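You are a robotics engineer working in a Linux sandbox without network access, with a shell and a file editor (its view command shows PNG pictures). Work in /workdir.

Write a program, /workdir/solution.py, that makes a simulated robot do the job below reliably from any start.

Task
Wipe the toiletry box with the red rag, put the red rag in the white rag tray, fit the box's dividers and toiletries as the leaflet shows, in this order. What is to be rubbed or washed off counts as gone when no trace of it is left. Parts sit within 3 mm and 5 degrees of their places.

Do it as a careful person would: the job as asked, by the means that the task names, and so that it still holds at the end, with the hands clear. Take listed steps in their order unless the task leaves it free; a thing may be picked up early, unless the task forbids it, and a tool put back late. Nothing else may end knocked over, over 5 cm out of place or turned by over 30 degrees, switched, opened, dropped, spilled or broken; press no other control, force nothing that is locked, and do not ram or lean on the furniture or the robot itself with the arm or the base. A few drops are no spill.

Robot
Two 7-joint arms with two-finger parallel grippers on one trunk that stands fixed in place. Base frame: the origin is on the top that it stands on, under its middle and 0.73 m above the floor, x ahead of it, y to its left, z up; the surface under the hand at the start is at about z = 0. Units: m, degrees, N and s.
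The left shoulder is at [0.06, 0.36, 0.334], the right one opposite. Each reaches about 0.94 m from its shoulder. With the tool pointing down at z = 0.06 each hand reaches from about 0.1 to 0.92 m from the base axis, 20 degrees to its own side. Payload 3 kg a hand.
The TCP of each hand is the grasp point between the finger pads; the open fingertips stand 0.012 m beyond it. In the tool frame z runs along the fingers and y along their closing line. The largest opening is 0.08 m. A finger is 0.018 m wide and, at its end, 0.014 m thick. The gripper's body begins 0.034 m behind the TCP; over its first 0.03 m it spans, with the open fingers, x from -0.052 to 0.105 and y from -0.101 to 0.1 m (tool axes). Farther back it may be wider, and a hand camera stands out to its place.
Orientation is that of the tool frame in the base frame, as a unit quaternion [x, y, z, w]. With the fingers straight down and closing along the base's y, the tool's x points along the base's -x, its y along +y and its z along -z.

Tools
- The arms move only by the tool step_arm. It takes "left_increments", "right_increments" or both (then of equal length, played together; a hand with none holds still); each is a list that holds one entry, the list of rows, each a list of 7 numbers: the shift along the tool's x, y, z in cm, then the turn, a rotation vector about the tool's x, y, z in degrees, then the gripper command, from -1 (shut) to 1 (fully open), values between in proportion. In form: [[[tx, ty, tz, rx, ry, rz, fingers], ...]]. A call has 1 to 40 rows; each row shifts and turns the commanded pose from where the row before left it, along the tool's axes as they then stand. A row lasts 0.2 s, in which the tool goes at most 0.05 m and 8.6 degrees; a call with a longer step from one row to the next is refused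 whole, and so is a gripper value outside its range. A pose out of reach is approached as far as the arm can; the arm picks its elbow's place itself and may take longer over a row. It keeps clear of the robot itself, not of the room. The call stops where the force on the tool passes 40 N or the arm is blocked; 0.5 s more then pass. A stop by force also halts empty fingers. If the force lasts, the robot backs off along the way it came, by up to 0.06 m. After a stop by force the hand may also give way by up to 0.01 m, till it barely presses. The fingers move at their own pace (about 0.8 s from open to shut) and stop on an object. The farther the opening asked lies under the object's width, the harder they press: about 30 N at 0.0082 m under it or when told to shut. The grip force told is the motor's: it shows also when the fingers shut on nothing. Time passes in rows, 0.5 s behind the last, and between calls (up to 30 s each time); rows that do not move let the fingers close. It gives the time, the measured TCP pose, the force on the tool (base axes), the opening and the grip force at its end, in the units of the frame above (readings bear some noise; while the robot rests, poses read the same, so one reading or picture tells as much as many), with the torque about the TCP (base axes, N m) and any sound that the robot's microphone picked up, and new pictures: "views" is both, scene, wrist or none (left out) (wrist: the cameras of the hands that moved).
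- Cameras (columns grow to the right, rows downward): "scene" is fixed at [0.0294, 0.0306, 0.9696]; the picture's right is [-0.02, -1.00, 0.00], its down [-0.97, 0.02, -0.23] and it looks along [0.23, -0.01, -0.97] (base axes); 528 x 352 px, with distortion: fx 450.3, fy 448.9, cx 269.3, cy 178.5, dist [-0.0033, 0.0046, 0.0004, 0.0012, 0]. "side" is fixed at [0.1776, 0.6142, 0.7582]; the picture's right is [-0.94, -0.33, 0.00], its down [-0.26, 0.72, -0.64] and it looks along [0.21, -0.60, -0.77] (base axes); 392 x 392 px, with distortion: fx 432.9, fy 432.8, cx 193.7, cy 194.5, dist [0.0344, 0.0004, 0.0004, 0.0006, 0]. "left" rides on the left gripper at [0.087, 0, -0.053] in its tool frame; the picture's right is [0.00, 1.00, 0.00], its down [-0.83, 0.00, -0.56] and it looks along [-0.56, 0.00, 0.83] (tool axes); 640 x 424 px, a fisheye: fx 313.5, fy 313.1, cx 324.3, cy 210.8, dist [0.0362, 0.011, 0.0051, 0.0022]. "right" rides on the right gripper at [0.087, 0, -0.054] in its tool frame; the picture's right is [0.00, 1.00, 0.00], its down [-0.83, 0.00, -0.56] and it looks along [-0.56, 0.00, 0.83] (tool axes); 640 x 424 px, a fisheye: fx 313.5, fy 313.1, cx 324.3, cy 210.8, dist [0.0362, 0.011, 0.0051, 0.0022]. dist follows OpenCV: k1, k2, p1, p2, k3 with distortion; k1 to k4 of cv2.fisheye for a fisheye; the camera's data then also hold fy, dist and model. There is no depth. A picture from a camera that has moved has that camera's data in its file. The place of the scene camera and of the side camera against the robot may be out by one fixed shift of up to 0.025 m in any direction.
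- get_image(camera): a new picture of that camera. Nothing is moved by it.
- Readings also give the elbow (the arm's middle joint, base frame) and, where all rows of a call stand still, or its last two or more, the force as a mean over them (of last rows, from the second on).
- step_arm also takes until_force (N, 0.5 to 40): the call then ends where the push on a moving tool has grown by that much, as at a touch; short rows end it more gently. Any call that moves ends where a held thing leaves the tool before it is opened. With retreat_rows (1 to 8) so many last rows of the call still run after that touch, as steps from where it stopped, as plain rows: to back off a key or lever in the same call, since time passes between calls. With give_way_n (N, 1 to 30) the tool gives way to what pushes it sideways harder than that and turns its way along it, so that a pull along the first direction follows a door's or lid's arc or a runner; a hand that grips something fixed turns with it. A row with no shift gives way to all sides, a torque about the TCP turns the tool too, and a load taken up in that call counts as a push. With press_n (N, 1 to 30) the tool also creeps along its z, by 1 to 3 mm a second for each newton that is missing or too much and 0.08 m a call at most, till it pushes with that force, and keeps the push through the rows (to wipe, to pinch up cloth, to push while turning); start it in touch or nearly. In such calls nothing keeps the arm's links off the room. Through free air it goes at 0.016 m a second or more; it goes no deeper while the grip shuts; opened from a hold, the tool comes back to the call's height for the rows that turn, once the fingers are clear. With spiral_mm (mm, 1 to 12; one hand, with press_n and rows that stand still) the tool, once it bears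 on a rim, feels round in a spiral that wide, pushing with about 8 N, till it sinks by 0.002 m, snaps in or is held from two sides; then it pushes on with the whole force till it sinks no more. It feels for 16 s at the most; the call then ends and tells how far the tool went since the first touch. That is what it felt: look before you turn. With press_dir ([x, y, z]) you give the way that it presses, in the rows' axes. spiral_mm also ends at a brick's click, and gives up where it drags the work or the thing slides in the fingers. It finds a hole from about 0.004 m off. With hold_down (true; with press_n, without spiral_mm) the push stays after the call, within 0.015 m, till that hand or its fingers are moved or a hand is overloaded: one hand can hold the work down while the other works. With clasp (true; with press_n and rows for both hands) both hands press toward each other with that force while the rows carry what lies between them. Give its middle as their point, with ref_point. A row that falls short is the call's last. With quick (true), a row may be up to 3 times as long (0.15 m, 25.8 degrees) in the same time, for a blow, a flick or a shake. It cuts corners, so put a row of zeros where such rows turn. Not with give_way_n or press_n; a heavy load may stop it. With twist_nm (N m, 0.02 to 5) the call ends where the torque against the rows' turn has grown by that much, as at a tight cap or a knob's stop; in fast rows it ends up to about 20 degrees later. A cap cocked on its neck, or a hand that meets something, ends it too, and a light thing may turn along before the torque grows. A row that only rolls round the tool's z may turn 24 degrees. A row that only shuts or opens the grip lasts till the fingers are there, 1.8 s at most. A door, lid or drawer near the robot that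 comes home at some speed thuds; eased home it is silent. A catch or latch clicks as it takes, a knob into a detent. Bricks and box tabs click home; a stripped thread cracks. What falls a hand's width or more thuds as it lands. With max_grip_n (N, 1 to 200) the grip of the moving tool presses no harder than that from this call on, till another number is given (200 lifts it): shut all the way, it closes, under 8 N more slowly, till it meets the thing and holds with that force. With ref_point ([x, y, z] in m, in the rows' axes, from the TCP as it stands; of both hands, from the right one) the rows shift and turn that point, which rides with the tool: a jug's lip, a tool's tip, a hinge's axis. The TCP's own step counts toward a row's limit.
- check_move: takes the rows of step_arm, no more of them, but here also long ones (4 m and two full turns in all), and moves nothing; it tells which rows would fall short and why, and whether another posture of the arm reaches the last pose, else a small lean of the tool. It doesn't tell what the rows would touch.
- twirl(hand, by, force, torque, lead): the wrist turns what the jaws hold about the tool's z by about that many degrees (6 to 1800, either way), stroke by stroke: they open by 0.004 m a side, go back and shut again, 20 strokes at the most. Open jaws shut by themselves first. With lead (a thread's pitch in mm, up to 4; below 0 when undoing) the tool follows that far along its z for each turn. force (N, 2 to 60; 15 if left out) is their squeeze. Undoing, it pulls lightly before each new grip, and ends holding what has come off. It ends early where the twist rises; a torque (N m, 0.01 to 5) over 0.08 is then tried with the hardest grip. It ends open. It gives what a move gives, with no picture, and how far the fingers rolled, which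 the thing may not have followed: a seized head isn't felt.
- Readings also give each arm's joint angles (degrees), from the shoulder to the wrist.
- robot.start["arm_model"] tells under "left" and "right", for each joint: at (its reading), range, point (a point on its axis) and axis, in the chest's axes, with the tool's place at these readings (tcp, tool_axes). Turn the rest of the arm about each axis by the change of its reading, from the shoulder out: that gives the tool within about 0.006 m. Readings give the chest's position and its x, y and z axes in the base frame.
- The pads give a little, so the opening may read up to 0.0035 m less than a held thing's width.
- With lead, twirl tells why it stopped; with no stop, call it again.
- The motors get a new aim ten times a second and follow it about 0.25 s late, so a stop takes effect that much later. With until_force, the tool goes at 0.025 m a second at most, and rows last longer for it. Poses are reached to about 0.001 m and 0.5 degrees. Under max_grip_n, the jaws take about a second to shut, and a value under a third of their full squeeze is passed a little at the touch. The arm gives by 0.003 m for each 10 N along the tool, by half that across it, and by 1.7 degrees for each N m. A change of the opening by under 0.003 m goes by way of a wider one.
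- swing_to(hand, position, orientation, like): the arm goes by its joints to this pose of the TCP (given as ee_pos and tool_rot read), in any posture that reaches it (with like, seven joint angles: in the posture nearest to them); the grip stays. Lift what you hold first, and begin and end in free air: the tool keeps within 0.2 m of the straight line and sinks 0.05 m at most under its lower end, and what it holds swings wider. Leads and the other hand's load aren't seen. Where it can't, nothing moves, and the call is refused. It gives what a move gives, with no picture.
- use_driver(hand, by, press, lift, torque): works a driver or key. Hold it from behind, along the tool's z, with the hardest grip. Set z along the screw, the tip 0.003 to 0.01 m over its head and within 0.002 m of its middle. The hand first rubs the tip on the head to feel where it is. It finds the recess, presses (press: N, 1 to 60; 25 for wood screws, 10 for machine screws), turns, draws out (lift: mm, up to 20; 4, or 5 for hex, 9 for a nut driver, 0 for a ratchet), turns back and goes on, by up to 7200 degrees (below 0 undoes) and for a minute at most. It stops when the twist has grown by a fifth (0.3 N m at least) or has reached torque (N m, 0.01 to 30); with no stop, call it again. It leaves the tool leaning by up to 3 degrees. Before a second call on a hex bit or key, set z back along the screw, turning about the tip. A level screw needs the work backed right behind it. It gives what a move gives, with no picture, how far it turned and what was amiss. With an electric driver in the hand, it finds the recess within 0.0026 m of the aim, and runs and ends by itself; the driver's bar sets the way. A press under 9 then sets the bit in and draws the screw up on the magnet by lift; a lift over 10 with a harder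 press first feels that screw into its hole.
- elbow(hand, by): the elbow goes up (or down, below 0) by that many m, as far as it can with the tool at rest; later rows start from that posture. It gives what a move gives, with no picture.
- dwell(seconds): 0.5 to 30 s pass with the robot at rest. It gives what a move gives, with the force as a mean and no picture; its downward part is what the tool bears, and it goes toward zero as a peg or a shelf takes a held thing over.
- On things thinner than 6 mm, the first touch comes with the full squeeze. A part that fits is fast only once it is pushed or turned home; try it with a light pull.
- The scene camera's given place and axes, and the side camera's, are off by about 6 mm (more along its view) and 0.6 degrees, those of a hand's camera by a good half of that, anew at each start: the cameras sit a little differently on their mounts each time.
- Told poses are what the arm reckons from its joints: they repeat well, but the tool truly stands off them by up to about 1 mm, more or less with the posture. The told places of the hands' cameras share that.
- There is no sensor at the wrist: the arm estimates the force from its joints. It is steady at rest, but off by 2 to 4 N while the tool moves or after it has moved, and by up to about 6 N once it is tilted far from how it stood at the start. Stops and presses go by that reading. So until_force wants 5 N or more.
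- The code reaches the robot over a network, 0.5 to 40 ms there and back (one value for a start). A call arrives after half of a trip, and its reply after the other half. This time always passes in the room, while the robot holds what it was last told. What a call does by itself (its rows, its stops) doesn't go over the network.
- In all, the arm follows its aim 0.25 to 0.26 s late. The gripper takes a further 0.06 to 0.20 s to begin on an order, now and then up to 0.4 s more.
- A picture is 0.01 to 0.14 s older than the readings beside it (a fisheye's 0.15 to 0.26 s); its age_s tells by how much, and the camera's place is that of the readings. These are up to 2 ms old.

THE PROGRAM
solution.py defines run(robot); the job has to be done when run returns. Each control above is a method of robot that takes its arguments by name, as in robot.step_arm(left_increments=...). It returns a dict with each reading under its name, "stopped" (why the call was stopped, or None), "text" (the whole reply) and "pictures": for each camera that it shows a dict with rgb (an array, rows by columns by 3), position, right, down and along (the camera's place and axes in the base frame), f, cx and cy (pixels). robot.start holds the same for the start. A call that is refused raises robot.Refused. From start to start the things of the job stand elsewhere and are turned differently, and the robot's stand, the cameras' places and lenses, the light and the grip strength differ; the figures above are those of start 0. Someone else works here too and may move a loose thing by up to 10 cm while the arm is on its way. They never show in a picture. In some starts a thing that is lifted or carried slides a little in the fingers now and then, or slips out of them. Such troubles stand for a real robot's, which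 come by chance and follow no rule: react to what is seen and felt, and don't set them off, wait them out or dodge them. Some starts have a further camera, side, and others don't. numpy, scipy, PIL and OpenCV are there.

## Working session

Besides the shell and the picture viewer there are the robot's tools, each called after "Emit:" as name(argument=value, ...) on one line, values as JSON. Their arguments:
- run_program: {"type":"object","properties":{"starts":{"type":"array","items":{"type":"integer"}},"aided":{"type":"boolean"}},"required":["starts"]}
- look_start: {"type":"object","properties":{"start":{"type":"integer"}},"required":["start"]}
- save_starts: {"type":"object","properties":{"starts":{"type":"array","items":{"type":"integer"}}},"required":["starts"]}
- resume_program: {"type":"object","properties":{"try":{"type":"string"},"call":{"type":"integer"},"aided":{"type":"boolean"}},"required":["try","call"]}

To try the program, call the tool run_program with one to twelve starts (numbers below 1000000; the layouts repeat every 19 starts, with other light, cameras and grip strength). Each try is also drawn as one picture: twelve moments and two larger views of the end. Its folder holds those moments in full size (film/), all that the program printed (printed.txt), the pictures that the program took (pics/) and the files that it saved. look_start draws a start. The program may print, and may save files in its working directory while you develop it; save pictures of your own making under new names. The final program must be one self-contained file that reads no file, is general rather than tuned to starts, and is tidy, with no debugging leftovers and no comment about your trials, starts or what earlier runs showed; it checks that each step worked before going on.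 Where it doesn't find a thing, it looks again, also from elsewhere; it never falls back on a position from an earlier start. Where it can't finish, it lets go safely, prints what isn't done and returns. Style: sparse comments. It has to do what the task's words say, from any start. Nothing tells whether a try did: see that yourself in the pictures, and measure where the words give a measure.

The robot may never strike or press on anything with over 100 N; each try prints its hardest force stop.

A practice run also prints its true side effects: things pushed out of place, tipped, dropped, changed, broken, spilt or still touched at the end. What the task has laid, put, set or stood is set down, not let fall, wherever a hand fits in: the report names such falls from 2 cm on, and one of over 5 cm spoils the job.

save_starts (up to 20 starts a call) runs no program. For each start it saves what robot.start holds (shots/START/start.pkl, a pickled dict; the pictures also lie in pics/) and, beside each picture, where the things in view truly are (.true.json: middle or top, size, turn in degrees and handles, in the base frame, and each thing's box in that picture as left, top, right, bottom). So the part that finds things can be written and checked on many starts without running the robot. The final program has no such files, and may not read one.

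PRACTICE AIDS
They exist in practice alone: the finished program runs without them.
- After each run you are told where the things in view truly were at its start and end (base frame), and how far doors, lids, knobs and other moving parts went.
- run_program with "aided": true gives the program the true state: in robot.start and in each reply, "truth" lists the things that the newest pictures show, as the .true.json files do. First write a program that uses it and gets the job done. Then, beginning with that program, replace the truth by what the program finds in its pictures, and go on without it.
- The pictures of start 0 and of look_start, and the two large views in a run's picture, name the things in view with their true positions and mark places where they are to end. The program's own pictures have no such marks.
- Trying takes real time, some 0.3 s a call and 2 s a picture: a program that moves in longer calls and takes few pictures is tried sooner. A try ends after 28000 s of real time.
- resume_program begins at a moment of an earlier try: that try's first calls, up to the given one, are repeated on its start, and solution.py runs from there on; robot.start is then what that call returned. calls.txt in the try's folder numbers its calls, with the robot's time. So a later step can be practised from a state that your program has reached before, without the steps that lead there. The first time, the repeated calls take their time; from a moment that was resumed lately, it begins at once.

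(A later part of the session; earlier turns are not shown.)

```bash
cd /workdir && cat src/h_hands.py src/i_watch.py src/j_wipe.py
```

```text
class Trouble(Exception):
    """A step went wrong in a way that another try may mend."""


def camera_at(point, yaw, pitch):
    pose = pose_at(point, yaw, pitch)
    return shifted(pose, -axes(pose) @ CAMERA)


def at_height(pose, z):
    return shifted(pose, Z * (z - pose[..., 2:3]))


class Hands:
    """Moves the arms clear of the scene, and looks at it."""
    PARK = {'left': pose_at([0.38, 0.5, 0.36], 10, 15), 'right': pose_at([0.34, -0.58, 0.36], -25, 15)}

    def __init__(self, robot):
        self.robot, self.scene = robot, Scene()
        self.left, self.right = self.arms = Arm(robot, 'left'), Arm(robot, 'right')
        self.active = self.dropped = None

    def other(self, arm):
        return self.left if arm is self.right else self.right

    def holder(self):
        return next((arm for arm in self.arms if arm.load), None)

    def handiest(self, point):
        return min(self.arms, key=lambda arm: abs(np.linalg.norm(point[:2] - arm.shoulder[:2]) - 0.48)
                   + bool(arm.load))

    def snap(self, arm):
        shot = Shot(self.robot.get_image(camera=arm.side)['pictures'][arm.side], arm)
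        self.scene.clutter.carve(shot)
        return shot

    def rating(self, arm, poses, opening, skip=(), rise=0.09, least=0.003):
        """Above zero for poses that the arm can take and leave upward; more is better."""
        margin = np.minimum(arm.joints(poses)[1], arm.joints(shifted(poses, Z * rise))[1])
        margin[arm.was_refused(poses)] = -1
        gap = np.full(len(poses), -1.0)
        if (margin > 0).any():
            gap[margin > 0] = self.scene.clearance(poses[margin > 0], opening, skip)
        return np.where(gap > least, 4 * np.sqrt(1000 * gap.clip(0, 0.015)) + 2 * np.sqrt(margin.clip(0, 16)), -1000)

    def room(self, arm, poses):
        gap = self.scene.clearance(poses, max(arm.opening, arm.width), [arm.load])
        if arm.load is self.scene.rag:
            gap = np.minimum(gap, self.scene.gap(poses[:, None, :3] + Rag.HANGING).min(1))
        elif arm.load:
            points = (arm.load.world(arm.load.surface) - arm.position) @ arm.rotation
            gap = np.minimum(gap, self.scene.gap(carried(poses, points) - Z * arm.load.SAG, [arm.load]).min(1))
        return gap

    def route(self, arm, goal, beyond):
        start = arm.pose
        need = min(0.016, *self.room(arm, shifted(np.array([start, goal]), Z * 0.4)) - 0.001)
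        slack = min(0, *arm.joints([start, goal])[1]) - 1
        hub = np.array([0.36, 0.02 * arm.sign])
        for detour in (False, True):
            refusals = 0
            for height in np.arange(min(start[2], goal[2]), 0.44, 0.02):
                a, b = at_height(start, max(height, start[2])), at_height(goal, max(height, goal[2]))
                across = [a, np.r_[hub, a[2:]], np.r_[hub, b[2:]], b] if detour else [a, b]
                if self.room(arm, np.vstack([a, between(across, 0.02, 10)])).min() < need:
                    continue
                if arm.joints(between([start, *across, goal], 0.03, 15))[1].min() < slack:
                    continue
                if arm.can_follow([*across, goal, shifted(goal, Z * beyond)]):
                    return [*across, goal]
                refusals += 1
                if refusals == 3:
                    break

    def reaches(self, arm, goal, above=0.0):
        """Goes up, across and down to so far above the goal, if there is a way to the goal itself."""
        if self.active not in (arm, None):
            self.park(self.active)
        self.active = arm
        goal = arm.unwound(goal)
        way = self.route(arm, shifted(goal, Z * above), -above)
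        if way:
            self.run(arm, *way, step=0.025 if arm.load else 0.04, rest=1)
            if np.linalg.norm(arm.position - way[-1][:3]) < 0.01:
                return True
        arm.refused.append(goal)
        return False

    def go(self, arm, goal):
        if not self.reaches(arm, goal):
            raise Trouble('no clear way for the arm')

    def run(self, arm, *way, **options):
        """Moves with the load in mind, and tells whether a touch ended the move."""
        load = arm.load if isinstance(arm.load, Thing) else None
        if load:
            position, rotation = (load.position - arm.position) @ arm.rotation, arm.rotation.T @ load.rotation
        stopped = arm.move(*way, **options)
        if load:
            load.position, load.rotation = arm.position + arm.rotation @ position, arm.rotation @ rotation
        self.check_load(arm)
        if stopped and 'until_force' not in options and 'press_n' not in options:
            raise Trouble(stopped)
        return bool(stopped)

    def check_load(self, arm):
        if arm.load and arm.width < (0.001 if arm.load is self.scene.rag else 0.0025):
            self.dropped, arm.load = arm.load, None
            self.dropped.position = arm.position * [1, 1, 0]
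            raise Trouble(f'the {self.dropped.name} slipped out')

    def lower(self, arm, pose, force=10):
        """Goes down to the pose until something resists, and tells how far above it that was."""
        for _ in range(3):
            height = arm.position[2]
            if not self.run(arm, pose, until_force=force) or arm.position[2] > height - 0.003:
                break
            if arm.position[2] < pose[2] + 0.004:
                break
        return arm.position[2] - pose[2]

    def back_off(self):
        """Takes the working hand straight up, with its load if it has one."""
        arm = self.active
        if arm and arm.position[2] < 0.19:
            if not arm.load and arm.opening < arm.width - 0.001:
                arm.set_fingers(arm.width + 0.014)
            with suppress(Trouble):
                self.run(arm, at_height(arm.pose, 0.2), step=0.015)

    def park(self, arm):
        self.go(arm, self.PARK[arm.side])
        if arm.twist > 25 and not arm.load:
            arm.lift_elbow()
        self.active = None

    def untwist(self):
        if self.active and self.active.twist > 50:
            with suppress(Trouble):
                self.park(self.active)

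    def look_at(self, arm, point, height, yaw=None):
        """A picture from above the point, with the hand turned to about that yaw, if the arm gets there."""
        yaw = arm.angles[0] if yaw is None else yaw
        arm.opening = arm.opening if arm.load else 0.08
        poses, costs = [], []
        for pitch in (34, 22, 10):
            for turned in range(-180, 180, 15):
                for rise in (0, 0.05):
                    back = turn(yaw + turned) @ X * (height - point[2]) * np.tan(np.radians(34 - pitch)) * 0.6
                    poses.append(camera_at([*(point - back)[:2], height + rise], yaw + turned, pitch))
                    costs.append(0.12 * abs(turned) + 0.3 * (34 - pitch) + 60 * rise)
        poses = arm.unwound(poses)
        ratings = self.rating(arm, poses, 0.08, [arm.load], rise=0)
        ratings[self.room(arm, poses) < 0.02] = -1000
        for _ in range(6):
            ratings[arm.was_refused(poses)] = -1000
            k = np.argmax(ratings - costs)
            if ratings[k] > 0 and self.reaches(arm, poses[k]):
                return self.snap(arm)

    def view(self, arm, point, yaw=None):
        shot = self.look_at(arm, point, 0.3, yaw)
        if not shot and not self.other(arm).load:
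            shot = self.look_at(self.other(arm), point, 0.3)
        return shot or self.look_at(arm, 0.75 * point + [0.08, 0, 0], 0.38) or self.snap(arm)



class Watch(Hands):
    """Keeps the scene up to date."""

    def get_ready(self):
        for arm in self.arms:
            arm.move(at_height(arm.pose, 0.38))
        self.park(self.left)
        for attempt in range(4):
            shots = self.survey(attempt)
            for _, position, yaw in candidates(self.scene.box, shots, True, count=1):
                self.scene.box.put(position, yaw)
                if self.calibrate(shots):
                    return self.take_stock(shots)
        raise Failure('the toiletry box is not to be found')

    def survey(self, attempt=0):
        shots = []
        for arm, point in ((self.right, [0.36, -0.22, 0.45]), (self.right, [0.3, 0.02, 0.42]),
                           (self.left, [0.36, 0.36, 0.45])):
            away = [[0, 0, 0], [0.06, -0.08, -0.02], [0.03, 0.09, -0.02], [0.1, 0, 0]][attempt % 4]
            self.go(arm, camera_at(np.add(point, away), 0, CAMERA_PITCH))
            shots.append(self.snap(arm))
        return shots

    def calibrate(self, shots):
        box, views = self.scene.box, []
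        for arm in self.arms:
            for side in (-1, 1):
                yaw = arm.azimuth(box.position) + 65 * side * arm.sign
                views.append(self.look_at(arm, box.position, 0.27, yaw) or self.view(arm, box.position))
        agreement = calibrate(box, shots + views)
        shots += views
        self.scene.dust = np.mean([speckle(box, view) * view.sees(box.world(DUSTY_FLOOR)) for view in views], 0)
        return min(agreement[-4:]) > 0.55

    def take_stock(self, shots):
        scene = self.scene
        for thing in (scene.box, scene.tray, scene.rag, scene.long, *scene.shorts, *scene.toiletries):
            if not scene.locate(thing, shots):
                self.search(thing)

    def search(self, thing):
        scene, tried = self.scene, []
        may_fall = thing in scene.parts and thing.position is not None
        if may_fall and self.examine(thing, thing.position):
            return
        for attempt in range(4):
            shots = self.survey(attempt)
            if not may_fall and scene.locate(thing, shots):
                return
            for position, rotation in scene.guesses(thing, shots, X * 0.33, 0.45) if may_fall else []:
                middle = position + rotation @ thing.middle
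                if len(tried) < 2 * (attempt + 1) and all(np.linalg.norm(middle - point) > 0.08 for point in tried):
                    tried.append(middle)
                    if self.examine(thing, middle):
                        return
        raise Failure(f'the {thing.name} is not to be found')

    def examine(self, part, point, earlier=()):
        """Looks for a part near the point from three sides, be it standing or not. Minds what it may have hit."""
        scene, point = self.scene, point * [1, 1, 0]
        arm = self.handiest(point)
        yaw = arm.azimuth(point)
        shots = [self.view(arm, point + offset, yaw) for offset in ring(0.07, 3) @ turn(yaw + 180).T]
        scene.fitted.pop(part, None)
        part.position = None
        scene.locate(scene.box, shots, 0.15)
        for other in scene.solids(part, scene.box, scene.tray):
            if sum(scene.in_view(other, shot) for shot in shots) > 1 and np.linalg.norm(other.position - point) < 0.2:
                seated = other in scene.fitted and isinstance(other, Divider)
                if not seated and not scene.confirm(other, shots, 0.5, 0.003):
                    scene.fitted.pop(other, None)
                    scene.locate_fallen(other, shots, other.position)
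        part.put(point)
        if not scene.locate_fallen(part, [*shots, *earlier], point):
            return False
        middle = part.world(part.middle)
        return bool(earlier) or np.linalg.norm((middle - point)[:2]) < 0.11 or self.examine(part, middle, shots)

    def find_dropped(self):
        if self.dropped is self.scene.rag:
            self.find(self.handiest(self.dropped.position), self.dropped)
        elif self.dropped:
            self.dropped.put(self.dropped.position, self.dropped.yaw)
            self.search(self.dropped)
        self.dropped = None

    def find(self, arm, thing, yaw=None):
        """Looks where the thing was last seen, and farther if need be. Minds its neighbours too.

        Gives the picture, if the thing was found in it.
        """
        scene = self.scene
        shots = [self.view(arm, thing.world(thing.middle) * [1, 1, 0] if thing in scene.parts else thing.position, yaw)]
        if not scene.locate(thing, shots, 0.15):
            return self.search(thing)
        for other in scene.solids(thing, scene.tray, *scene.fitted):
            if np.linalg.norm(other.position - thing.position) < 0.25 and scene.in_view(other, shots[0]):
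                scene.locate(other, shots, 0.15)
        return shots[0]

    def look_around(self, thing):
        """Views from several sides show how far unknown things near it really reach."""
        arm = self.handiest(thing.position)
        outward = Y * np.sign(thing.position[1])
        for offset in (0.05 * outward + 0.13 * X, 0.04 * outward, 0.05 * outward - 0.08 * X):
            self.look_at(arm, thing.position + offset, 0.33)


class Wiping:
    OPENING, PRESS, LEVEL = 0.064, 5.5, 0.023

    def __init__(self, watch, mover):
        self.watch, self.mover, self.scene = watch, mover, watch.scene

    def best(self, arm, poses, costs, opening, skip=(), rise=0.16):
        poses = arm.unwound(poses)
        ratings = self.watch.rating(arm, poses, opening, [self.scene.rag, *skip], rise) - costs
        return poses[ratings.argmax()], ratings.max()

    def pinch_pose(self, arm):
        rag = self.scene.rag
        merits = rag.depth - 0.6 * np.linalg.norm(rag.cells - rag.position, axis=1)
        for _ in range(8):
            point = rag.cells[merits.argmax()]
            poses = np.array([pose_at(point + Z * 0.023, yaw, pitch)
                              for yaw in range(0, 360, 15) for pitch in (0, 12, 22, 32)])
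            pose, rating = self.best(arm, poses, 0.15 * abs(poses[:, 4] - 12), self.OPENING)
            if rating > -500:
                break
            merits[np.linalg.norm(rag.cells - point, axis=1) < 0.013] = -1
        return pose, rating - 200 * np.linalg.norm(point - rag.position)

    def laying_pose(self, arm):
        tray = self.scene.tray
        poses = np.array([pose_at(tray.position + Z * 0.032, tray.yaw + yaw, pitch, roll) for yaw in range(0, 360, 15)
                          for pitch in (0, 15, 30) for roll in (0, -20, 20)])
        costs = 0.1 * poses[:, 4] + 0.15 * abs(poses[:, 5]) + 0.1 * abs(wrap(poses[:, 3] - tray.yaw, 180))
        return self.best(arm, poses, costs, 0.04)

    def strokes(self, arm, skip=()):
        """The rating and the poses of a round: twice to both ends of each lane, as far as there is room."""
        box, best = self.scene.box, (-1000, None)
        # How far out, and how much the outer end of the palm is raised.
        ends = (0.062, 0), (0.056, 0), (0.06, 10), (0.06, 20), (0.05, 0), (0.05, 20), (0.043, 0), (0.043, 20)
        for side, pitch, lanes in ((1, 10, (0, -0.02, 0.02)), (-1, 0, (0, -0.02, 0.012))):
            def pose(x, y, roll=0):
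                lift = 0.014 * abs(np.sin(np.radians(roll)))
                return pose_at(box.world([x, y, self.LEVEL + lift]), box.yaw - 90 * side, pitch, roll * side)

            rating = self.watch.rating(arm, arm.unwound([pose(0, 0)]), 0.004, [box, *skip], 0.14)[0]
            way = []
            for y in lanes:
                way.append(pose(0, y))
                for sign in (1, -1):
                    poses = arm.unwound([pose(sign * x, y, sign * roll) for x, roll in ends])
                    free = self.watch.rating(arm, poses, 0.004, [box, *skip], 0, 0.0025) > 0
                    rating -= free.argmax() if free.any() else 1000
                    x, roll = sign * np.array(ends[free.argmax()])
                    way += [pose(x, y, roll), pose(0.55 * x, y, 0.55 * roll), pose(x, y, roll), pose(0, y)]
            if rating > best[0]:
                best = rating, arm.unwound(way + way[:1])
        return best

    def choose_arm(self):
        def rating(arm, skip=()):
            return min(self.pinch_pose(arm)[1], self.laying_pose(arm)[1]) + self.strokes(arm, skip)[0]

        self.mover.clear_way(lambda skip: max(rating(arm, skip) for arm in self.watch.arms) > -500, self.scene.box)
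        return max(self.watch.arms, key=lambda arm: rating(arm) + 2 * arm.sign)

    def take_rag(self, arm):
        watch, rag = self.watch, self.scene.rag
        watch.find(arm, rag, self.pinch_pose(arm)[0][3])
        pose, rating = self.pinch_pose(arm)
        if rating < -500:
            raise Trouble('the rag is out of reach')
        arm.opening = self.OPENING
        watch.go(arm, at_height(pose, 0.045))
        watch.run(arm, at_height(arm.pose, 0.004), until_force=6)
        arm.opening = 0.0
        arm.rest(7, press_n=4, press_dir=arm.downward)
        watch.run(arm, at_height(arm.pose, 0.17), step=0.02, rest=1)
        if arm.width < 0.0012:
            raise Trouble('the fingers did not get the rag')
        arm.load = rag

    def rub(self, arm):
        watch = self.watch
        rating, way = self.strokes(arm)
        if rating < -500:
            self.stow()
            raise Trouble('no room for wiping')
        watch.go(arm, at_height(way[0], 0.16))
        if watch.lower(arm, at_height(arm.pose, 0.04)) > 0.004:
            raise Trouble('the hand met something above the floor of the box')
        watch.run(arm, at_height(arm.pose, 0.014), until_force=6)
        for part in np.array_split(way, 4):
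            watch.run(arm, *shifted(part, Z * (arm.position[2] - self.LEVEL)), step=0.02, press_n=self.PRESS,
                      press_dir=arm.downward)
        watch.run(arm, at_height(arm.pose, 0.17), step=0.025)

    def dust_left(self, arm):
        """The most dust in any part of the floor, as a share of what was there at first."""
        box = self.scene.box
        for turned in (90, -90, 0):
            shot = self.watch.find(arm, box, box.yaw + turned)
            if shot and shot.sees(box.world(DUSTY_FLOOR)).all():
                before, now = (v.reshape(4, 38, 2, 38) for v in (self.scene.dust, speckle(box, shot)))
                return ((before * now).sum((1, 3)) / (before * before).sum((1, 3))).max()
        raise Trouble('the floor of the box cannot be seen')

    def wipe(self):
        watch = self.watch
        arm = watch.holder() or self.choose_arm()
        if not arm.load:
            self.take_rag(arm)
            watch.find(watch.other(arm), self.scene.box)
        # A round after the last one that shows dust takes off what is too faint to see.
        was_clean = False
        for _ in range(7):
            if was_clean and self.strokes(arm)[0] < -500:
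                return
            self.rub(arm)
            clean = self.dust_left(watch.other(arm)) < 0.2
            if clean and was_clean:
                return
            was_clean = clean
        raise Failure('dust is left in the box')

    def is_stowed(self, arm):
        scene = self.scene
        shot = self.watch.find(arm, scene.tray, scene.tray.yaw + 90)
        if not (shot and scene.locate(scene.rag, [shot])):
            self.watch.search(scene.rag)
        return (abs(scene.tray.local(scene.rag.cells)[:, :2]) < [Tray.L, Tray.W]).all(1).mean() > 0.99

    def stow(self):
        watch, scene = self.watch, self.scene
        arm = watch.holder()
        if not arm:
            arm = max(watch.arms, key=lambda a: min(self.pinch_pose(a)[1], self.laying_pose(a)[1]))
            self.take_rag(arm)
        watch.find(watch.other(arm), scene.tray)
        pose, rating = self.laying_pose(arm)
        if rating < -500:
            raise Trouble('the rag tray is out of reach')
        watch.go(arm, at_height(pose, 0.14))
        watch.lower(arm, at_height(pose, 0.03))
        arm.load = None
        arm.set_fingers(0.04)
        watch.run(arm, at_height(arm.pose, 0.15), step=0.02)
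        if not self.is_stowed(arm):
            raise Trouble('the rag is not wholly in its tray')
```

```bash
cd /workdir && cat src/k_move.py
```

```text
def pose_for(arm, position, rotation):
    """The pose that brings the arm's load to that place."""
    return arm.unwound(moved(arm.pose, arm.load.place, (position, rotation)))


def own_pose(arm):
    """The hand's pose in the frame of its load."""
    return moved(arm.pose, arm.load.place, OWN_FRAME)


def holds_well(arm, grip):
    return -0.0045 < arm.width - grip.width < 0.002


Hold = namedtuple('Hold', 'arm grip pose')


class Mover:
    """Picks parts up and sets them down."""
    SPARE, ASTRIDE = 0.018, 0.014

    def __init__(self, watch):
        self.watch, self.scene = watch, watch.scene
        self.hold = self.seat = None

    def rate(self, arm, part, grips, place, spare, skip, least=0.003):
        """The poses of the grips at a place, in all their turns, and the rating of each."""
        poses = arm.unwound(moved(part.turned(np.array([g.pose for g in grips])), OWN_FRAME, place))
        ratings = np.full(poses.shape[:2], -1000.0)
        widths = np.array([g.width for g in grips])
        for width in set(widths):
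            chosen = (widths == width)[:, None] & (axes(poses)[..., 2, 2] < -0.28)
            openings = [width + spare] if part.upright else [width + spare, width]
            if chosen.any():
                ratings[chosen] = np.min([self.watch.rating(arm, poses[chosen], opening, [part, *skip], least=least)
                                          for opening in openings], 0)
        return poses, ratings

    def plan(self, part, position, yaw, skip=()):
        """The best hold for taking the part to that place, if there is any."""
        best, choice = -500, None
        for arm in self.watch.arms:
            takes, take = self.rate(arm, part, part.grips, part.place, self.SPARE, skip)
            leave = self.rate(arm, part, part.grips, (position + Z * part.drop, turn(yaw)), 0.012, skip, 0.001)[1]
            total = take + (leave.max(1) + [g.merit for g in part.grips])[:, None] + 2 * (arm is self.watch.active)
            i, j = np.unravel_index(total.argmax(), total.shape)
            if total[i, j] > best:
                best, choice = total[i, j], Hold(arm, part.grips[i], takes[i, j])
        return choice

    def blockers(self, feasible, thing):
        scene = self.scene
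        loose = [t for t in (scene.toiletries if thing.upright else scene.parts[::-1])
                 if t not in scene.fitted and t is not thing and t.upright
                 and (thing.upright or np.linalg.norm(t.position - thing.position) < 0.25)]
        counts = (1, 2, 3) if feasible(loose) else ()
        return next((skip for n in counts for skip in combinations(loose, n) if feasible(skip)), ())

    def make_room(self, feasible, thing):
        """Sets aside what is in the way, or else moves the thing itself. Tells whether anything was done."""
        scene = self.scene
        if any(map(self.set_aside, self.blockers(feasible, thing))):
            return True
        if thing is scene.box or thing.in_holder or scene.in_box(thing.world(thing.middle)):
            return False
        if thing.upright and thing in scene.toiletries:
            return self.set_aside(thing)
        plan = partial(self.plan_drag, thing, feasible)
        drag = plan(())
        return self.drag(thing, *drag) if drag else any(map(self.set_aside, self.blockers(plan, thing)))

    def clear_way(self, feasible, thing):
        """Gets a plan for work at the thing, if need be after a closer look or after making room."""
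        result, upright = feasible(()), thing.upright
        if not result:
            self.watch.look_around(thing)
        for _ in range(5):
            result = result or feasible(())
            if result:
                return result
            if not self.make_room(feasible, thing) or thing.upright != upright:
                break
        raise Trouble(f'no room for the hand at the {thing.name}')

    def ways_out(self, part, skip):
        """The shifts that a part has room for, the shortest first."""
        points = part.world(part.surface)
        least = min(self.scene.gap(points, [part], table=False).min(), 0.005) - 0.003
        for length, way in product((0.04, 0.08, 0.13, 0.19), ring(1, 12) @ turn(part.bearing).T):
            swept = points + np.arange(0, length + 0.02, 0.01)[:, None, None] * way
            if self.scene.gap(swept, [part, *skip], table=False).min() > least:
                yield length * way

    def plan_drag(self, part, feasible, skip):
        """An arm, a pose with its fingertips on the part, and a shift to where the work is feasible."""
        points, along, poses = part.world(part.surface), turn(part.bearing) @ X, []
        for spot in part.world(part.spine):
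            spot[2] = points[np.linalg.norm((points - spot)[:, :2], axis=1) < 0.018, 2].max()
            poses += [pose_at(spot, part.bearing + twist, *lean) for twist in range(0, 360, 90 if part.is_round else 30)
                      for lean in ((0, 0), (14, 0), (-14, 0), (28, 0), (-28, 0), (0, 12), (0, -12))]
        poses = np.array([shifted(pose, Z * tip_depth(pose)) for pose in poses])
        costs = 0.1 * abs(poses[:, 4:]).sum(1) + 100 * np.linalg.norm(poses[:, :3] - part.world(part.middle), axis=1)
        # A round part rolls away unless it lies between the fingertips or is drawn lengthwise.
        astride = (abs(axes(poses)[:, :, 1] @ along) < 0.5) & (poses[:, 5] == 0)
        for shift in self.ways_out(part, skip):
            choices = []
            for arm in self.watch.arms:
                starts = arm.unwound(poses)
                ratings = np.where(astride | (not part.is_round or abs(unit(shift) @ along) > 0.99), 100.0, -1000)
                for share in np.linspace(0, 1, 6):
                    if (free := ratings > 0).any():
                        ratings[free] = np.minimum(ratings[free], self.watch.rating(
                            arm, shifted(starts[free], share * shift), self.ASTRIDE, [part, *skip], least=0.005))
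                choices.append(((ratings - costs).max(), arm, starts[(ratings - costs).argmax()]))
            rating, arm, pose = max(choices, key=lambda choice: choice[0])
            if rating > -500:
                start, part.position = part.position, part.position + shift
                helps, part.position = feasible(skip), start
                if helps:
                    return arm, pose, shift

    def drag(self, part, arm, pose, shift):
        watch, arm.opening = self.watch, self.ASTRIDE * part.is_round
        if watch.reaches(arm, pose, 0.06):
            arm.refused.append(pose)
            part.put(part.world(part.middle) * [1, 1, 0] + shift)
            watch.dropped = part
            if (watch.lower(arm, shifted(pose, Z * 0.006), 8) < 0.003
                    and watch.run(arm, shifted(pose, -Z * 0.009), step=0.002, until_force=5)):
                watch.run(arm, shifted(arm.pose, shift), step=0.005, press_n=5, press_dir=arm.downward, until_force=18)
            watch.back_off()
            watch.find_dropped()
        return True

    def free_spots(self, thing):
        scene = self.scene
        spots = Grid([0.16, -0.3], [0.48, 0.4], 0.02).points.reshape(-1, 3)
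        room = np.minimum(scene.gap(spots + Z * 0.03, [thing]), distance(spots, scene.rag.prisms()))
        slack = distance(spots, [prism(scene.box.position, scene.box.yaw, Box.L + 0.04, Box.W + 0.01, 1)], 1) - 0.06
        for other in scene.solids(thing, scene.box, scene.tray, *scene.fitted):
            apart = 0.15 if isinstance(other, Divider) or not other.upright else 0.1
            slack = np.minimum(slack, np.linalg.norm(spots - other.world(other.middle) * [1, 1, 0], axis=1) - apart)
        for arm in self.watch.arms:
            slack = np.minimum(slack, np.linalg.norm(spots[:, :2] - arm.shoulder[:2], axis=1) - 0.3)
        away = np.linalg.norm(spots - thing.position, axis=1)
        usable = (room > thing.width / 2 + 0.014) & (slack > -0.04) & (away > 0.04)
        return spots[usable][np.argsort((away - 10 * np.minimum(slack, 0.01))[usable])]

    def set_aside(self, thing):
        for spot in self.free_spots(thing)[:40:4]:
            if self.plan(thing, spot, thing.yaw):
                arm = self.pick(thing, lambda skip: self.plan(thing, spot, thing.yaw, skip))
                if isinstance(thing, Divider):
                    self.put_away(arm)
                else:
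                    self.set_down(arm, pose_for(arm, *self.carry(arm, spot, thing.yaw, 0.04)))
                return True
        return False

    def pick(self, part, plan):
        """Takes up a part with a hold that the plan gives, after a last look from close by."""
        self.watch.untwist()
        seen_by, upright = None, part.upright
        for _ in range(10):
            if part.upright != upright:
                raise Trouble(f'the {part.name} is not as it was')
            hold, before = self.clear_way(plan, part), part.place
            if seen_by is not hold.arm:
                self.watch.find(hold.arm, part, hold.pose[3])
                seen_by = hold.arm
            elif self.hover(part, hold):
                if not upright or self.scene.confirm(part, [self.watch.snap(hold.arm)]):
                    self.grasp(part, hold._replace(pose=hold.arm.unwound(moved(hold.pose, before, part.place))))
                    self.watch.run(hold.arm, shifted(hold.arm.pose, Z * 0.025), step=0.008)
                    return hold.arm
                seen_by = None
        raise Trouble(f'the hand does not get to the {part.name}')

    def hover(self, part, hold):
        hold.arm.opening = hold.grip.width + self.SPARE
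        return self.watch.reaches(hold.arm, hold.pose, max(part.top - hold.pose[2], 0) + 0.03)

    def grasp(self, part, hold):
        watch, (arm, grip, pose) = self.watch, hold
        watch.run(arm, shifted(pose, Z * 0.03), step=0.02)
        if not part.upright:
            arm.refused.append(pose)
        if not watch.run(arm, pose, until_force=12):
            arm.settle(pose, 0.0006 if part.upright else 0.002)
        elif arm.position[2] > pose[2] + 0.003:
            raise Trouble(f'the hand met something at the {part.name}')
        arm.set_fingers(0)
        if not holds_well(arm, grip):
            raise Trouble(f'the fingers did not get the {part.name}')
        across = arm.rotation[:, 1]
        touched = part.world([0, 0, part.middle[2] if grip.width == part.height else part.local(arm.position)[2]])
        if grip.width == part.width and part.upright and not part.is_round:
            part.put(part.position, part.yaw + wrap(heading(across) - 90 - part.yaw, part.symmetry))
        part.position = part.position - across * (across @ (touched - arm.position))
        arm.load, self.hold, part.in_holder, part.foot = part, hold, False, 0.0
        self.scene.fitted.pop(part, None)
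        if isinstance(part, Divider) and part.upright:
            shot = watch.snap(arm)
            centre_camera(part, shot)
            self.seat = Seat(part, shot)

    def carry(self, arm, position, yaw, above):
        """Brings the load above its place, and gives the way that it is to be turned there."""
        part = arm.load
        rotations = [turn(yaw + k) for k in range(0, 360, part.symmetry)]
        poses = np.array([pose_for(arm, position + Z * part.drop, rotation) for rotation in rotations])
        ratings = self.watch.rating(arm, poses, arm.width + 0.014, [part], least=-0.002)
        ratings -= 0.02 * abs(poses[:, 3] - arm.angles[0])
        for k in np.argsort(-ratings)[:6]:
            if ratings[k] > -500 and self.watch.reaches(arm, poses[k], above):
                return position, rotations[k]
        self.put_away(arm)
        raise Trouble(f'no way to carry the {part.name} with this hold')

    def set_down(self, arm, pose, doubt=0.0):
        """Lowers a toiletry until it stands, and lets it go."""
        watch, part = self.watch, arm.load
        level = (part.position + pose[:3] - arm.position)[2]
        if arm.position[2] > pose[2] + 0.008 and watch.lower(arm, shifted(pose, Z * 0.005), 8) > 0.03:
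            raise Trouble(f'the {part.name} met something on its way down')
        if arm.position[2] < pose[2] + 0.0065:
            arm.settle(shifted(pose, Z * 0.004), 0.0005)
            watch.run(arm, shifted(pose, -Z * (0.003 + doubt)), step=0.002, until_force=6)
        part.put([*(part.position + pose[:3] - arm.position)[:2], level], part.yaw)
        self.let_go(arm)

    def let_go(self, arm):
        part, arm.load = arm.load, None
        arm.set_fingers(arm.width + 0.014)
        self.watch.run(arm, at_height(arm.pose, part.top + 0.03), step=0.02)

    def room_on_table(self, arm, attitude, *later):
        """Poses that rest the load on the table in that attitude and leave room for later grips, the best first."""
        scene, part = self.scene, arm.load
        spots = Grid([0.14, -0.4], [0.55, 0.45], 0.02).points.reshape(-1, 3)
        fallen = [p for other in scene.solids(part) if not other.upright for p in other.prisms()]
        from_other = np.linalg.norm((spots - self.watch.other(arm).shoulder)[:, :2], axis=1)
        spots = spots[(distance(spots, fallen, 0.2) > 0.13) & (from_other > 0.3)]
        body = part.surface @ attitude.T
        low, high = body.min(0), body.max(0)
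        outline = shell([low[0] - 0.012, low[1], 0.005], [high[0] + 0.012, high[1], 0.005], 0.02)
        hands, poses, merits = np.array([own_pose(arm), *later]), [], []
        for rotation in turn(np.arange(0, 360, 15)):
            points = spots[:, None] + outline @ rotation.T
            room = np.minimum(scene.gap(points, [part], table=False), distance(points, scene.rag.prisms())).min(1)
            placed = moved(hands, OWN_FRAME, (-Z * low[2], rotation @ attitude))
            poses += [shifted(placed, spot) for spot in spots[room > 0.015]]
            merits += list((300 * room - 25 * np.linalg.norm(spots - part.position, axis=1))[room > 0.015])
        if not poses:
            return []
        poses = arm.unwound(poses)
        ratings = merits + np.min([self.watch.rating(arm, p, part.width + 0.02, [part], least=0.004)
                                   for p in poses.swapaxes(0, 1)], 0)
        return poses[[k for k in np.argsort(-ratings)[:60:6] if ratings[k] > -500], 0]

    def over_table(self, arm, attitude=np.eye(3), *later):
        self.watch.back_off()
        for pose in self.room_on_table(arm, attitude, *later):
            if self.watch.reaches(arm, pose, 0.08):
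                return pose
        raise Trouble(f'no room to put the {arm.load.name} down')

    def lay_down(self, arm, attitude, *later):
        part, pose = arm.load, self.over_table(arm, attitude, *later)
        self.watch.lower(arm, shifted(pose, Z * 0.006), 8)
        self.watch.run(arm, shifted(pose, -Z * 0.005), step=0.002, until_force=6)
        part.position = part.position - Z * part.world(part.surface)[:, 2].min()
        self.let_go(arm)

    def put_away(self, arm):
        """Stands the load on the table. A divider that hangs askew is levelled there in a loose grip."""
        watch, part, pose = self.watch, arm.load, self.over_table(arm)
        if not isinstance(part, Divider):
            return self.set_down(arm, pose, 0.004)
        spot = (part.position + pose[:3] - arm.position) * [1, 1, 0]
        watch.lower(arm, shifted(pose, Z * 0.004), 6)
        arm.move(at_height(pose, 0.022), step=0.003, until_force=14, max_grip_n=6)
        arm.rest(1, max_grip_n=200)
        part.put(spot, part.yaw)
        self.let_go(arm)
```

```bash
cd /workdir && cat src/l_fit.py src/m_rescue.py src/n_run.py
```

```text
class Fitting:
    # From the leaflet: each part's place and turn in the box's frame.
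    SLOTS = [([Box.SLOT_X, 0, Box.FLOOR], 90), ([-Box.SLOT_X, 0, Box.FLOOR], 90), ([0, 0, Box.FLOOR], 0)]
    CELLS = [([0, -0.033, Box.FLOOR], 0), ([0.0702, 0.033, Box.FLOOR], 0), ([-0.0702, 0.033, Box.FLOOR], 0)]

    def __init__(self, watch, mover):
        self.watch, self.mover, self.scene = watch, mover, watch.scene
        self.places = dict(zip(self.scene.parts, self.SLOTS + self.CELLS))

    def target(self, part):
        position, yaw = self.places[part]
        return self.scene.box.world(position), self.scene.box.yaw + yaw

    def place(self, part):
        """The part's place, turned the way nearest to how the part stands."""
        box, (position, yaw) = self.scene.box, self.places[part]
        now = part.yaw - box.yaw
        return box.world(position), box.rotation @ turn(now + wrap(yaw - now, part.symmetry) * (not part.is_round))

    def sight(self, arm, error):
        """Measures the box from close by, and checks that a held divider has kept its seat."""
        part, shot = arm.load, self.watch.snap(arm)
        if isinstance(part, Divider) and not self.mover.seat.update(shot):
            part.slides += 1
            self.mover.put_away(arm)
            raise Trouble(f'the {part.name} slid in the fingers')
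        return self.scene.confirm(self.scene.box, [shot], 0.5, error)

    def bring(self, arm):
        """Takes the load to just above its place."""
        watch, part, box = self.watch, arm.load, self.scene.box
        for tries in range(4):
            self.mover.carry(arm, *self.target(part), 0.15 - part.drop)
            if self.sight(arm, 0.006):
                aside = -0.003 * box.rotation[:, 1] * isinstance(part, Divider)
                if watch.lower(arm, shifted(pose_for(arm, *self.place(part)), Z * 0.085 + aside)) > 0.004:
                    self.mover.put_away(arm)
                    raise Trouble(f'the {part.name} does not get down to the box')
                # From this close the load may hide too much of the box.
                if self.sight(arm, 0.0015) or tries >= 2:
                    return
            watch.find(arm, box)
        raise Trouble('the box is not where it was')

    def feel_in(self, arm, sweep):
        """Sweeps the lower end of the tilted divider into its slot, and then the other end.

        The sweeps go by position: a steady push on one end would turn the divider in the fingers.
        """
        watch, part = self.watch, arm.load
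        position, rotation = self.place(part)
        # At the tall wall there is no room for a lower end, which leans outward.
        upper_end = self.scene.box.rotation[:, 1] if part.is_short else arm.position - part.position
        sign = -np.sign(rotation[:, 0] @ upper_end) or 1

        def pose(*millimetres):
            along, first_up, second_up, first_aside, second_aside = np.array([*millimetres, 0, 0][:5]) / 1000
            slope = sign * np.array([first_aside - second_aside, second_up - first_up]) / (2 * part.reach)
            shift = [sign * along, (first_aside + second_aside) / 2, Box.RIM - Box.FLOOR + (first_up + second_up) / 2]
            return pose_for(arm, position + rotation @ shift, rotation @ Rotation.from_euler('zy', slope).as_matrix())

        def search(start, end, shares):
            wave = sweep * np.sin(np.arange(1, 37) * np.pi / 6) * np.minimum(1, np.arange(35, -1, -1) / 8)
            watch.run(arm, *[pose(*p, *np.multiply(shares, w)) for p, w in zip(np.linspace(start, end, 36), wave)])

        watch.run(arm, pose(2 * part.is_short, 6, 14), step=0.01)
        watch.run(arm, pose(-1.5, 3, 11), step=0.002)
        search([-1.5, 2, 10], [-1.5, -4.5, 4], [1, 0])
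        along = -1 if part.is_short else 1.2
        if not part.is_short:
            search([-1.5, -4.5, 4], [along, -5.5, 3], [0.7, 0])
        search([along, -5.5, 2], [1.5 * along, -7, -5], [0, 1])
        watch.run(arm, pose(along, -11, -11), step=0.002, until_force=10)
        self.sight(arm, 0.0015)
        return pose(along, *[1000 * (part.drop - part.height)] * 2)

    def slide_down(self, arm, goal):
        """Slides the divider down its slots, and rocks it where it sticks."""
        for _ in range(3):
            if self.watch.lower(arm, goal, 12) < 0.008:
                return True
            self.sight(arm, 0.0015)
            k = np.arange(1, 25)[:, None]
            waves = np.sin(k * [0.55, 1.15, 0, 0, 0.8, 0]) * np.minimum(1, (24 - k) / 4)
            self.watch.run(arm, *at_height(goal + waves * [0.0012, 0.0012, 0, 0, 1.2, 0], arm.position[2]),
                           press_n=7, press_dir=arm.downward)
        return False

    def push_home(self, arm, part):
        """Presses on the divider with the shut fingers, and tells how far it then stands above the rim."""
        flush = pose_at(self.target(part)[0] + Z * (part.height + tip_depth(arm.pose)), *arm.angles)
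        arm.set_fingers(0)
        self.watch.run(arm, shifted(flush, Z * (0.012 + part.drop)), step=0.01)
        for force in (10, 20):
            self.watch.run(arm, shifted(flush, -Z * 0.008), step=0.002, until_force=force)
            proud = arm.position[2] - flush[2]
            if proud < 0.0015:
                break
        self.watch.run(arm, shifted(flush, Z * 0.035), step=0.02)
        return proud

    def insert(self, arm):
        part = arm.load
        self.bring(arm)
        part.tries += 1
        if not self.slide_down(arm, self.feel_in(arm, min(1.5 + part.tries, 4.5))):
            self.mover.put_away(arm)
            raise Trouble(f'the {part.name} did not go into its slots')
        part.put(self.target(part)[0] + Z * part.drop, part.yaw)
        self.mover.let_go(arm)
        proud = self.push_home(arm, part)
        position, part.rotation = self.place(part)
        part.position = position + Z * max(proud, 0)
        if proud < -0.003:
            self.watch.dropped = part
        if not -0.003 <= proud < 0.002:
            raise Trouble(f'the {part.name} is not home')
        self.note_fitted(part)

    def note_fitted(self, part):
        box = self.scene.box
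        self.scene.fitted[part] = box.local(part.position), box.rotation.T @ part.rotation

    def error(self, part):
        """How far a part is off its place, as a share of what is allowed."""
        position, rotation = self.place(part)
        turned = abs(wrap(part.yaw - heading(rotation[:, 0])))
        return max(np.linalg.norm((part.position - position)[:2]) / 0.003, turned / 5)

    def inspect(self, arm, part):
        """Measures a toiletry against the box, both in the same picture."""
        scene, yaw = self.scene, arm.angles[0]
        for turned in (0, 90, -90):
            shot = self.watch.view(arm, part.position, yaw + turned)
            if not scene.locate(scene.box, [shot], 0.15):
                self.watch.search(scene.box)
            elif scene.locate(part, [shot], 0.03):
                break
        else:
            self.watch.find(arm, part)
        if self.error(part) > 5 or not part.upright:
            scene.fitted.pop(part, None)
            raise Trouble(f'the {part.name} does not stand in its cell')
        self.note_fitted(part)

    def adjust(self, part, hold=None):
        """Shifts a toiletry by what it is off, where possible with the very hold that set it down."""
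        watch, mover = self.watch, self.mover
        for tries in range(6):
            self.inspect(hold.arm if hold else watch.active or watch.left, part)
            if self.error(part) < 0.5 + 0.07 * tries:
                return
            if not hold or np.linalg.norm((hold.pose[:3] - part.position)[:2]) > 0.01:
                hold = mover.clear_way(lambda skip: mover.plan(part, *self.target(part), skip), part)
            position, rotation = self.place(part)
            goal = hold.arm.unwound(moved(hold.pose, part.place, (np.r_[position[:2], part.position[2]], rotation)))
            if not (mover.hover(part, hold) and self.scene.confirm(part, [watch.snap(hold.arm)])):
                hold = None
                continue
            mover.grasp(part, hold)
            watch.run(hold.arm, shifted(hold.pose, Z * 0.004), shifted(goal, Z * 0.004), step=0.002)
            mover.set_down(hold.arm, goal)
            self.note_fitted(part)
            hold = hold._replace(pose=goal)
        raise Trouble(f'the {part.name} is not quite in its place')

    def fit(self, part):
        if part in self.scene.fitted:
            return self.adjust(part)
        arm = self.watch.holder()
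        if arm and arm.load is not part:
            self.mover.put_away(arm)
        arm = self.watch.holder() or self.mover.pick(part, lambda skip: self.mover.plan(part, *self.target(part), skip))
        if isinstance(part, Divider):
            return self.insert(arm)
        self.bring(arm)
        pose = pose_for(arm, *self.place(part))
        self.mover.set_down(arm, pose)
        self.note_fitted(part)
        self.adjust(part, self.mover.hold._replace(pose=pose))


def can_rest(part, pose, up):
    """Whether a part that is held like this can be put on the table with that side of it up."""
    body, fingers = ((carried(pose, p) @ up).min() - (part.surface @ up).min() for p in (HAND_BODY, finger_points(0)))
    return axes(pose)[:, 2] @ up < -0.6 and body > 0.005 and fingers > -0.0005


def held_side(pose):
    return unit(axes(pose)[:, 2] * [-1, -1, 0])


def can_lay_out(part, pose):
    return not isinstance(part, Divider) and can_rest(part, pose, held_side(pose))


def regrips(part, pose):
    """How often a part that is held like this must be gripped anew before it can be stood on the table."""
    return 0 if can_rest(part, pose, Z) else 1 if axes(pose)[2, 2] < 0.5 else 2


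def partners(part, pose, width):
    """The grips by which the other hand can take over with gain, the best first."""
    for grip in sorted([*part.grips, *part.odd_grips], key=lambda g: 100 * regrips(part, g.pose) - g.merit):
        if regrips(part, grip.pose) >= regrips(part, pose):
            break
        for other in part.turned(grip.pose[None])[0]:
            wide, other_wide = width + 0.02, grip.width + 0.02
            if (abs(axes(pose)[:, 2] @ axes(other)[:, 2] + 0.1) < 0.55
                    and hand_gap(pose, wide, other, other_wide) > 0.018
                    and hand_gap(other, other_wide, pose, wide) > 0.018):
                yield grip._replace(pose=other)


@lru_cache(maxsize=None)
def leads_upright(part, width, *pose):
    return not regrips(part, np.array(pose)) or any(partners(part, np.array(pose), width))


class Rescue:
    """Stands up fallen parts. Where one hold will not do, the part changes hands or is laid out anew."""

    def __init__(self, watch, mover):
        self.watch, self.mover, self.scene = watch, mover, watch.scene

    def plan(self, part, skip):
        grips, choices = part.fallen_grips(), []
        merits = np.array([g.merit - 14 * regrips(part, g.pose) for g in grips])
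        for arm in self.watch.arms:
            poses, ratings = self.mover.rate(arm, part, grips, part.place, Mover.SPARE, skip, 0.001)
            ratings += merits[:, None] - 12 * abs(axes(poses)[..., 2, 1]) * part.is_round
            choices += [(row.max(), Hold(arm, grip, turns[row.argmax()]))
                        for grip, turns, row in zip(grips, poses, ratings) if row.max() > -500]
        holds = [hold for _, hold in sorted(choices, key=lambda choice: -choice[0])]
        return (next((hold for hold in holds if leads_upright(part, hold.grip.width, *hold.grip.pose)), None)
                or next((hold for hold in holds if can_lay_out(part, hold.grip.pose)), None))

    def meetings(self, giver, grip):
        """Poses of the giver from which the other hand can take that grip, each hand leaning to its own side."""
        part, taker = giver.load, self.watch.other(giver)
        both = np.array([giver.pose, moved(grip.pose, OWN_FRAME, part.place)])
        backs = -axes(both)[:, :, 2]
        up, side = unit(backs[0] + backs[1]), unit(backs[0] - backs[1]) * giver.sign
        before = both[:, :3].mean(0), np.stack([np.cross(side, up), side, up], 1)
        pairs = np.array([moved(both, before, (np.array(point), turn(yaw) @ about(Y, lean)))
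                          for point in product((0.32, 0.39, 0.46), (-0.04, 0.04, 0.12), (0.26, 0.31))
                          for yaw in (0, -25, 25) for lean in (0, -20, 20)])
        ratings = 0
        for arm, poses, width in ((giver, pairs[:, 0], giver.width), (taker, pairs[:, 1], grip.width)):
            ratings += np.minimum(*(self.watch.rating(arm, arm.unwound(p), width, [part], 0, 0.03)
                                    for p in (poses, backed(poses, 0.1))))
        return [pairs[k, 0] for k in np.argsort(-ratings)[:12:4] if ratings[k] > 0]

    def take_over(self, giver, grip):
        watch, part, taker = self.watch, giver.load, self.watch.other(giver)
        pose = taker.unwound(moved(grip.pose, OWN_FRAME, part.place))
        taker.opening, watch.active = grip.width + 0.02, taker
        if not watch.reaches(taker, backed(pose, 0.1)):
            watch.active = giver
            return False
        if taker.can_follow([pose]) and not watch.run(taker, backed(pose, 0.03), pose, until_force=12):
            taker.settle(pose, 0.001)
            taker.set_fingers(0)
            if holds_well(taker, grip):
                giver.load, taker.load = None, part
        empty = giver if taker.load else taker
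        empty.set_fingers(max(empty.width + 0.02 * (empty.opening < 0.001), empty.opening))
        watch.active = empty
        watch.run(empty, backed(empty.pose, 0.1), step=0.012)
        watch.park(empty)
        watch.active = watch.other(empty)
        return empty is giver

    def hand_over(self, giver):
        for grip in islice(partners(giver.load, own_pose(giver), giver.width), 0, 12, 2):
            for pose in self.meetings(giver, grip):
                if self.watch.reaches(giver, pose) and self.take_over(giver, grip):
                    return True
        return False

    def lay_out(self, arm):
        """Lays a toiletry on its side where a hand that leans toward its top can take it."""
        part, up = arm.load, held_side(own_pose(arm))
        leaning = pose_at(Z * part.holds[0][1], heading(-up), -48)
        self.mover.lay_down(arm, np.array([Z, np.cross(up, Z), up]), leaning)

    def stand_up(self, part):
        for _ in range(6):
            if part.upright and not self.watch.holder():
                return
            arm = self.watch.holder() or self.mover.pick(part, partial(self.plan, part))
            if not regrips(part, own_pose(arm)):
                return self.mover.put_away(arm)
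            if self.hand_over(arm):
                continue
            if not can_lay_out(part, own_pose(arm)):
                raise Trouble(f'the other hand cannot take over the {part.name}')
            self.lay_out(arm)
        raise Trouble(f'the {part.name} is not upright')

    def tidy(self):
        self.watch.find_dropped()
        for part in sorted(self.scene.parts, key=lambda p: not any(arm.load is p for arm in self.watch.arms)):
            if part.position is not None and not part.upright:
                self.stand_up(part)


class Job:
    def __init__(self, robot):
        self.watch = Watch(robot)
        self.scene, self.mover = self.watch.scene, Mover(self.watch)
        self.wiping, self.fitting = Wiping(self.watch, self.mover), Fitting(self.watch, self.mover)
        self.rescue = Rescue(self.watch, self.mover)
        self.steps = [('look the table over', self.watch.get_ready), ('wipe the box', self.wiping.wipe),
                      ('put the rag in its tray', self.wiping.stow),
                      *((f'fit the {part.name}', partial(self.fitting.fit, part)) for part in self.scene.parts),
                      *((f'check the {part.name}', partial(self.fitting.fit, part))
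                        for part in self.scene.toiletries[:-1])]

    def attempt(self, step):
        for _ in range(6):
            try:
                self.rescue.tidy()
                return step()
            except Trouble as trouble:
                print(f'Trying again: {trouble}')
                self.watch.back_off()
        raise Failure('too many tries')

    def do(self):
        while self.steps:
            self.attempt(self.steps[0][1])
            del self.steps[0]
            for arm in self.watch.arms:
                arm.refused.clear()

    def empty(self, arm):
        """Puts down whatever the hand still holds."""
        watch, load = self.watch, arm.load
        with suppress(Trouble, Failure):
            if load is self.scene.rag:
                self.wiping.stow()
            elif regrips(load, own_pose(arm)):
                self.mover.lay_down(arm, load.rotation)
            else:
                self.mover.put_away(arm)
        if arm.load:
            watch.lower(arm, at_height(arm.pose, 0.015), 6)
            arm.load = None
            arm.set_fingers(arm.width + 0.014)

    def withdraw(self):
        watch = self.watch
        if watch.holder():
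            with suppress(Trouble):
                self.empty(watch.holder())
        watch.back_off()
        if watch.active:
            with suppress(Trouble):
                watch.park(watch.active)


def run(robot):
    job = Job(robot)
    try:
        job.do()
    except (Failure, robot.Refused) as reason:
        print(f'Stopped: {reason}. Not done:', '; '.join(name for name, _ in job.steps))
    with suppress(robot.Refused):
        job.withdraw()
```

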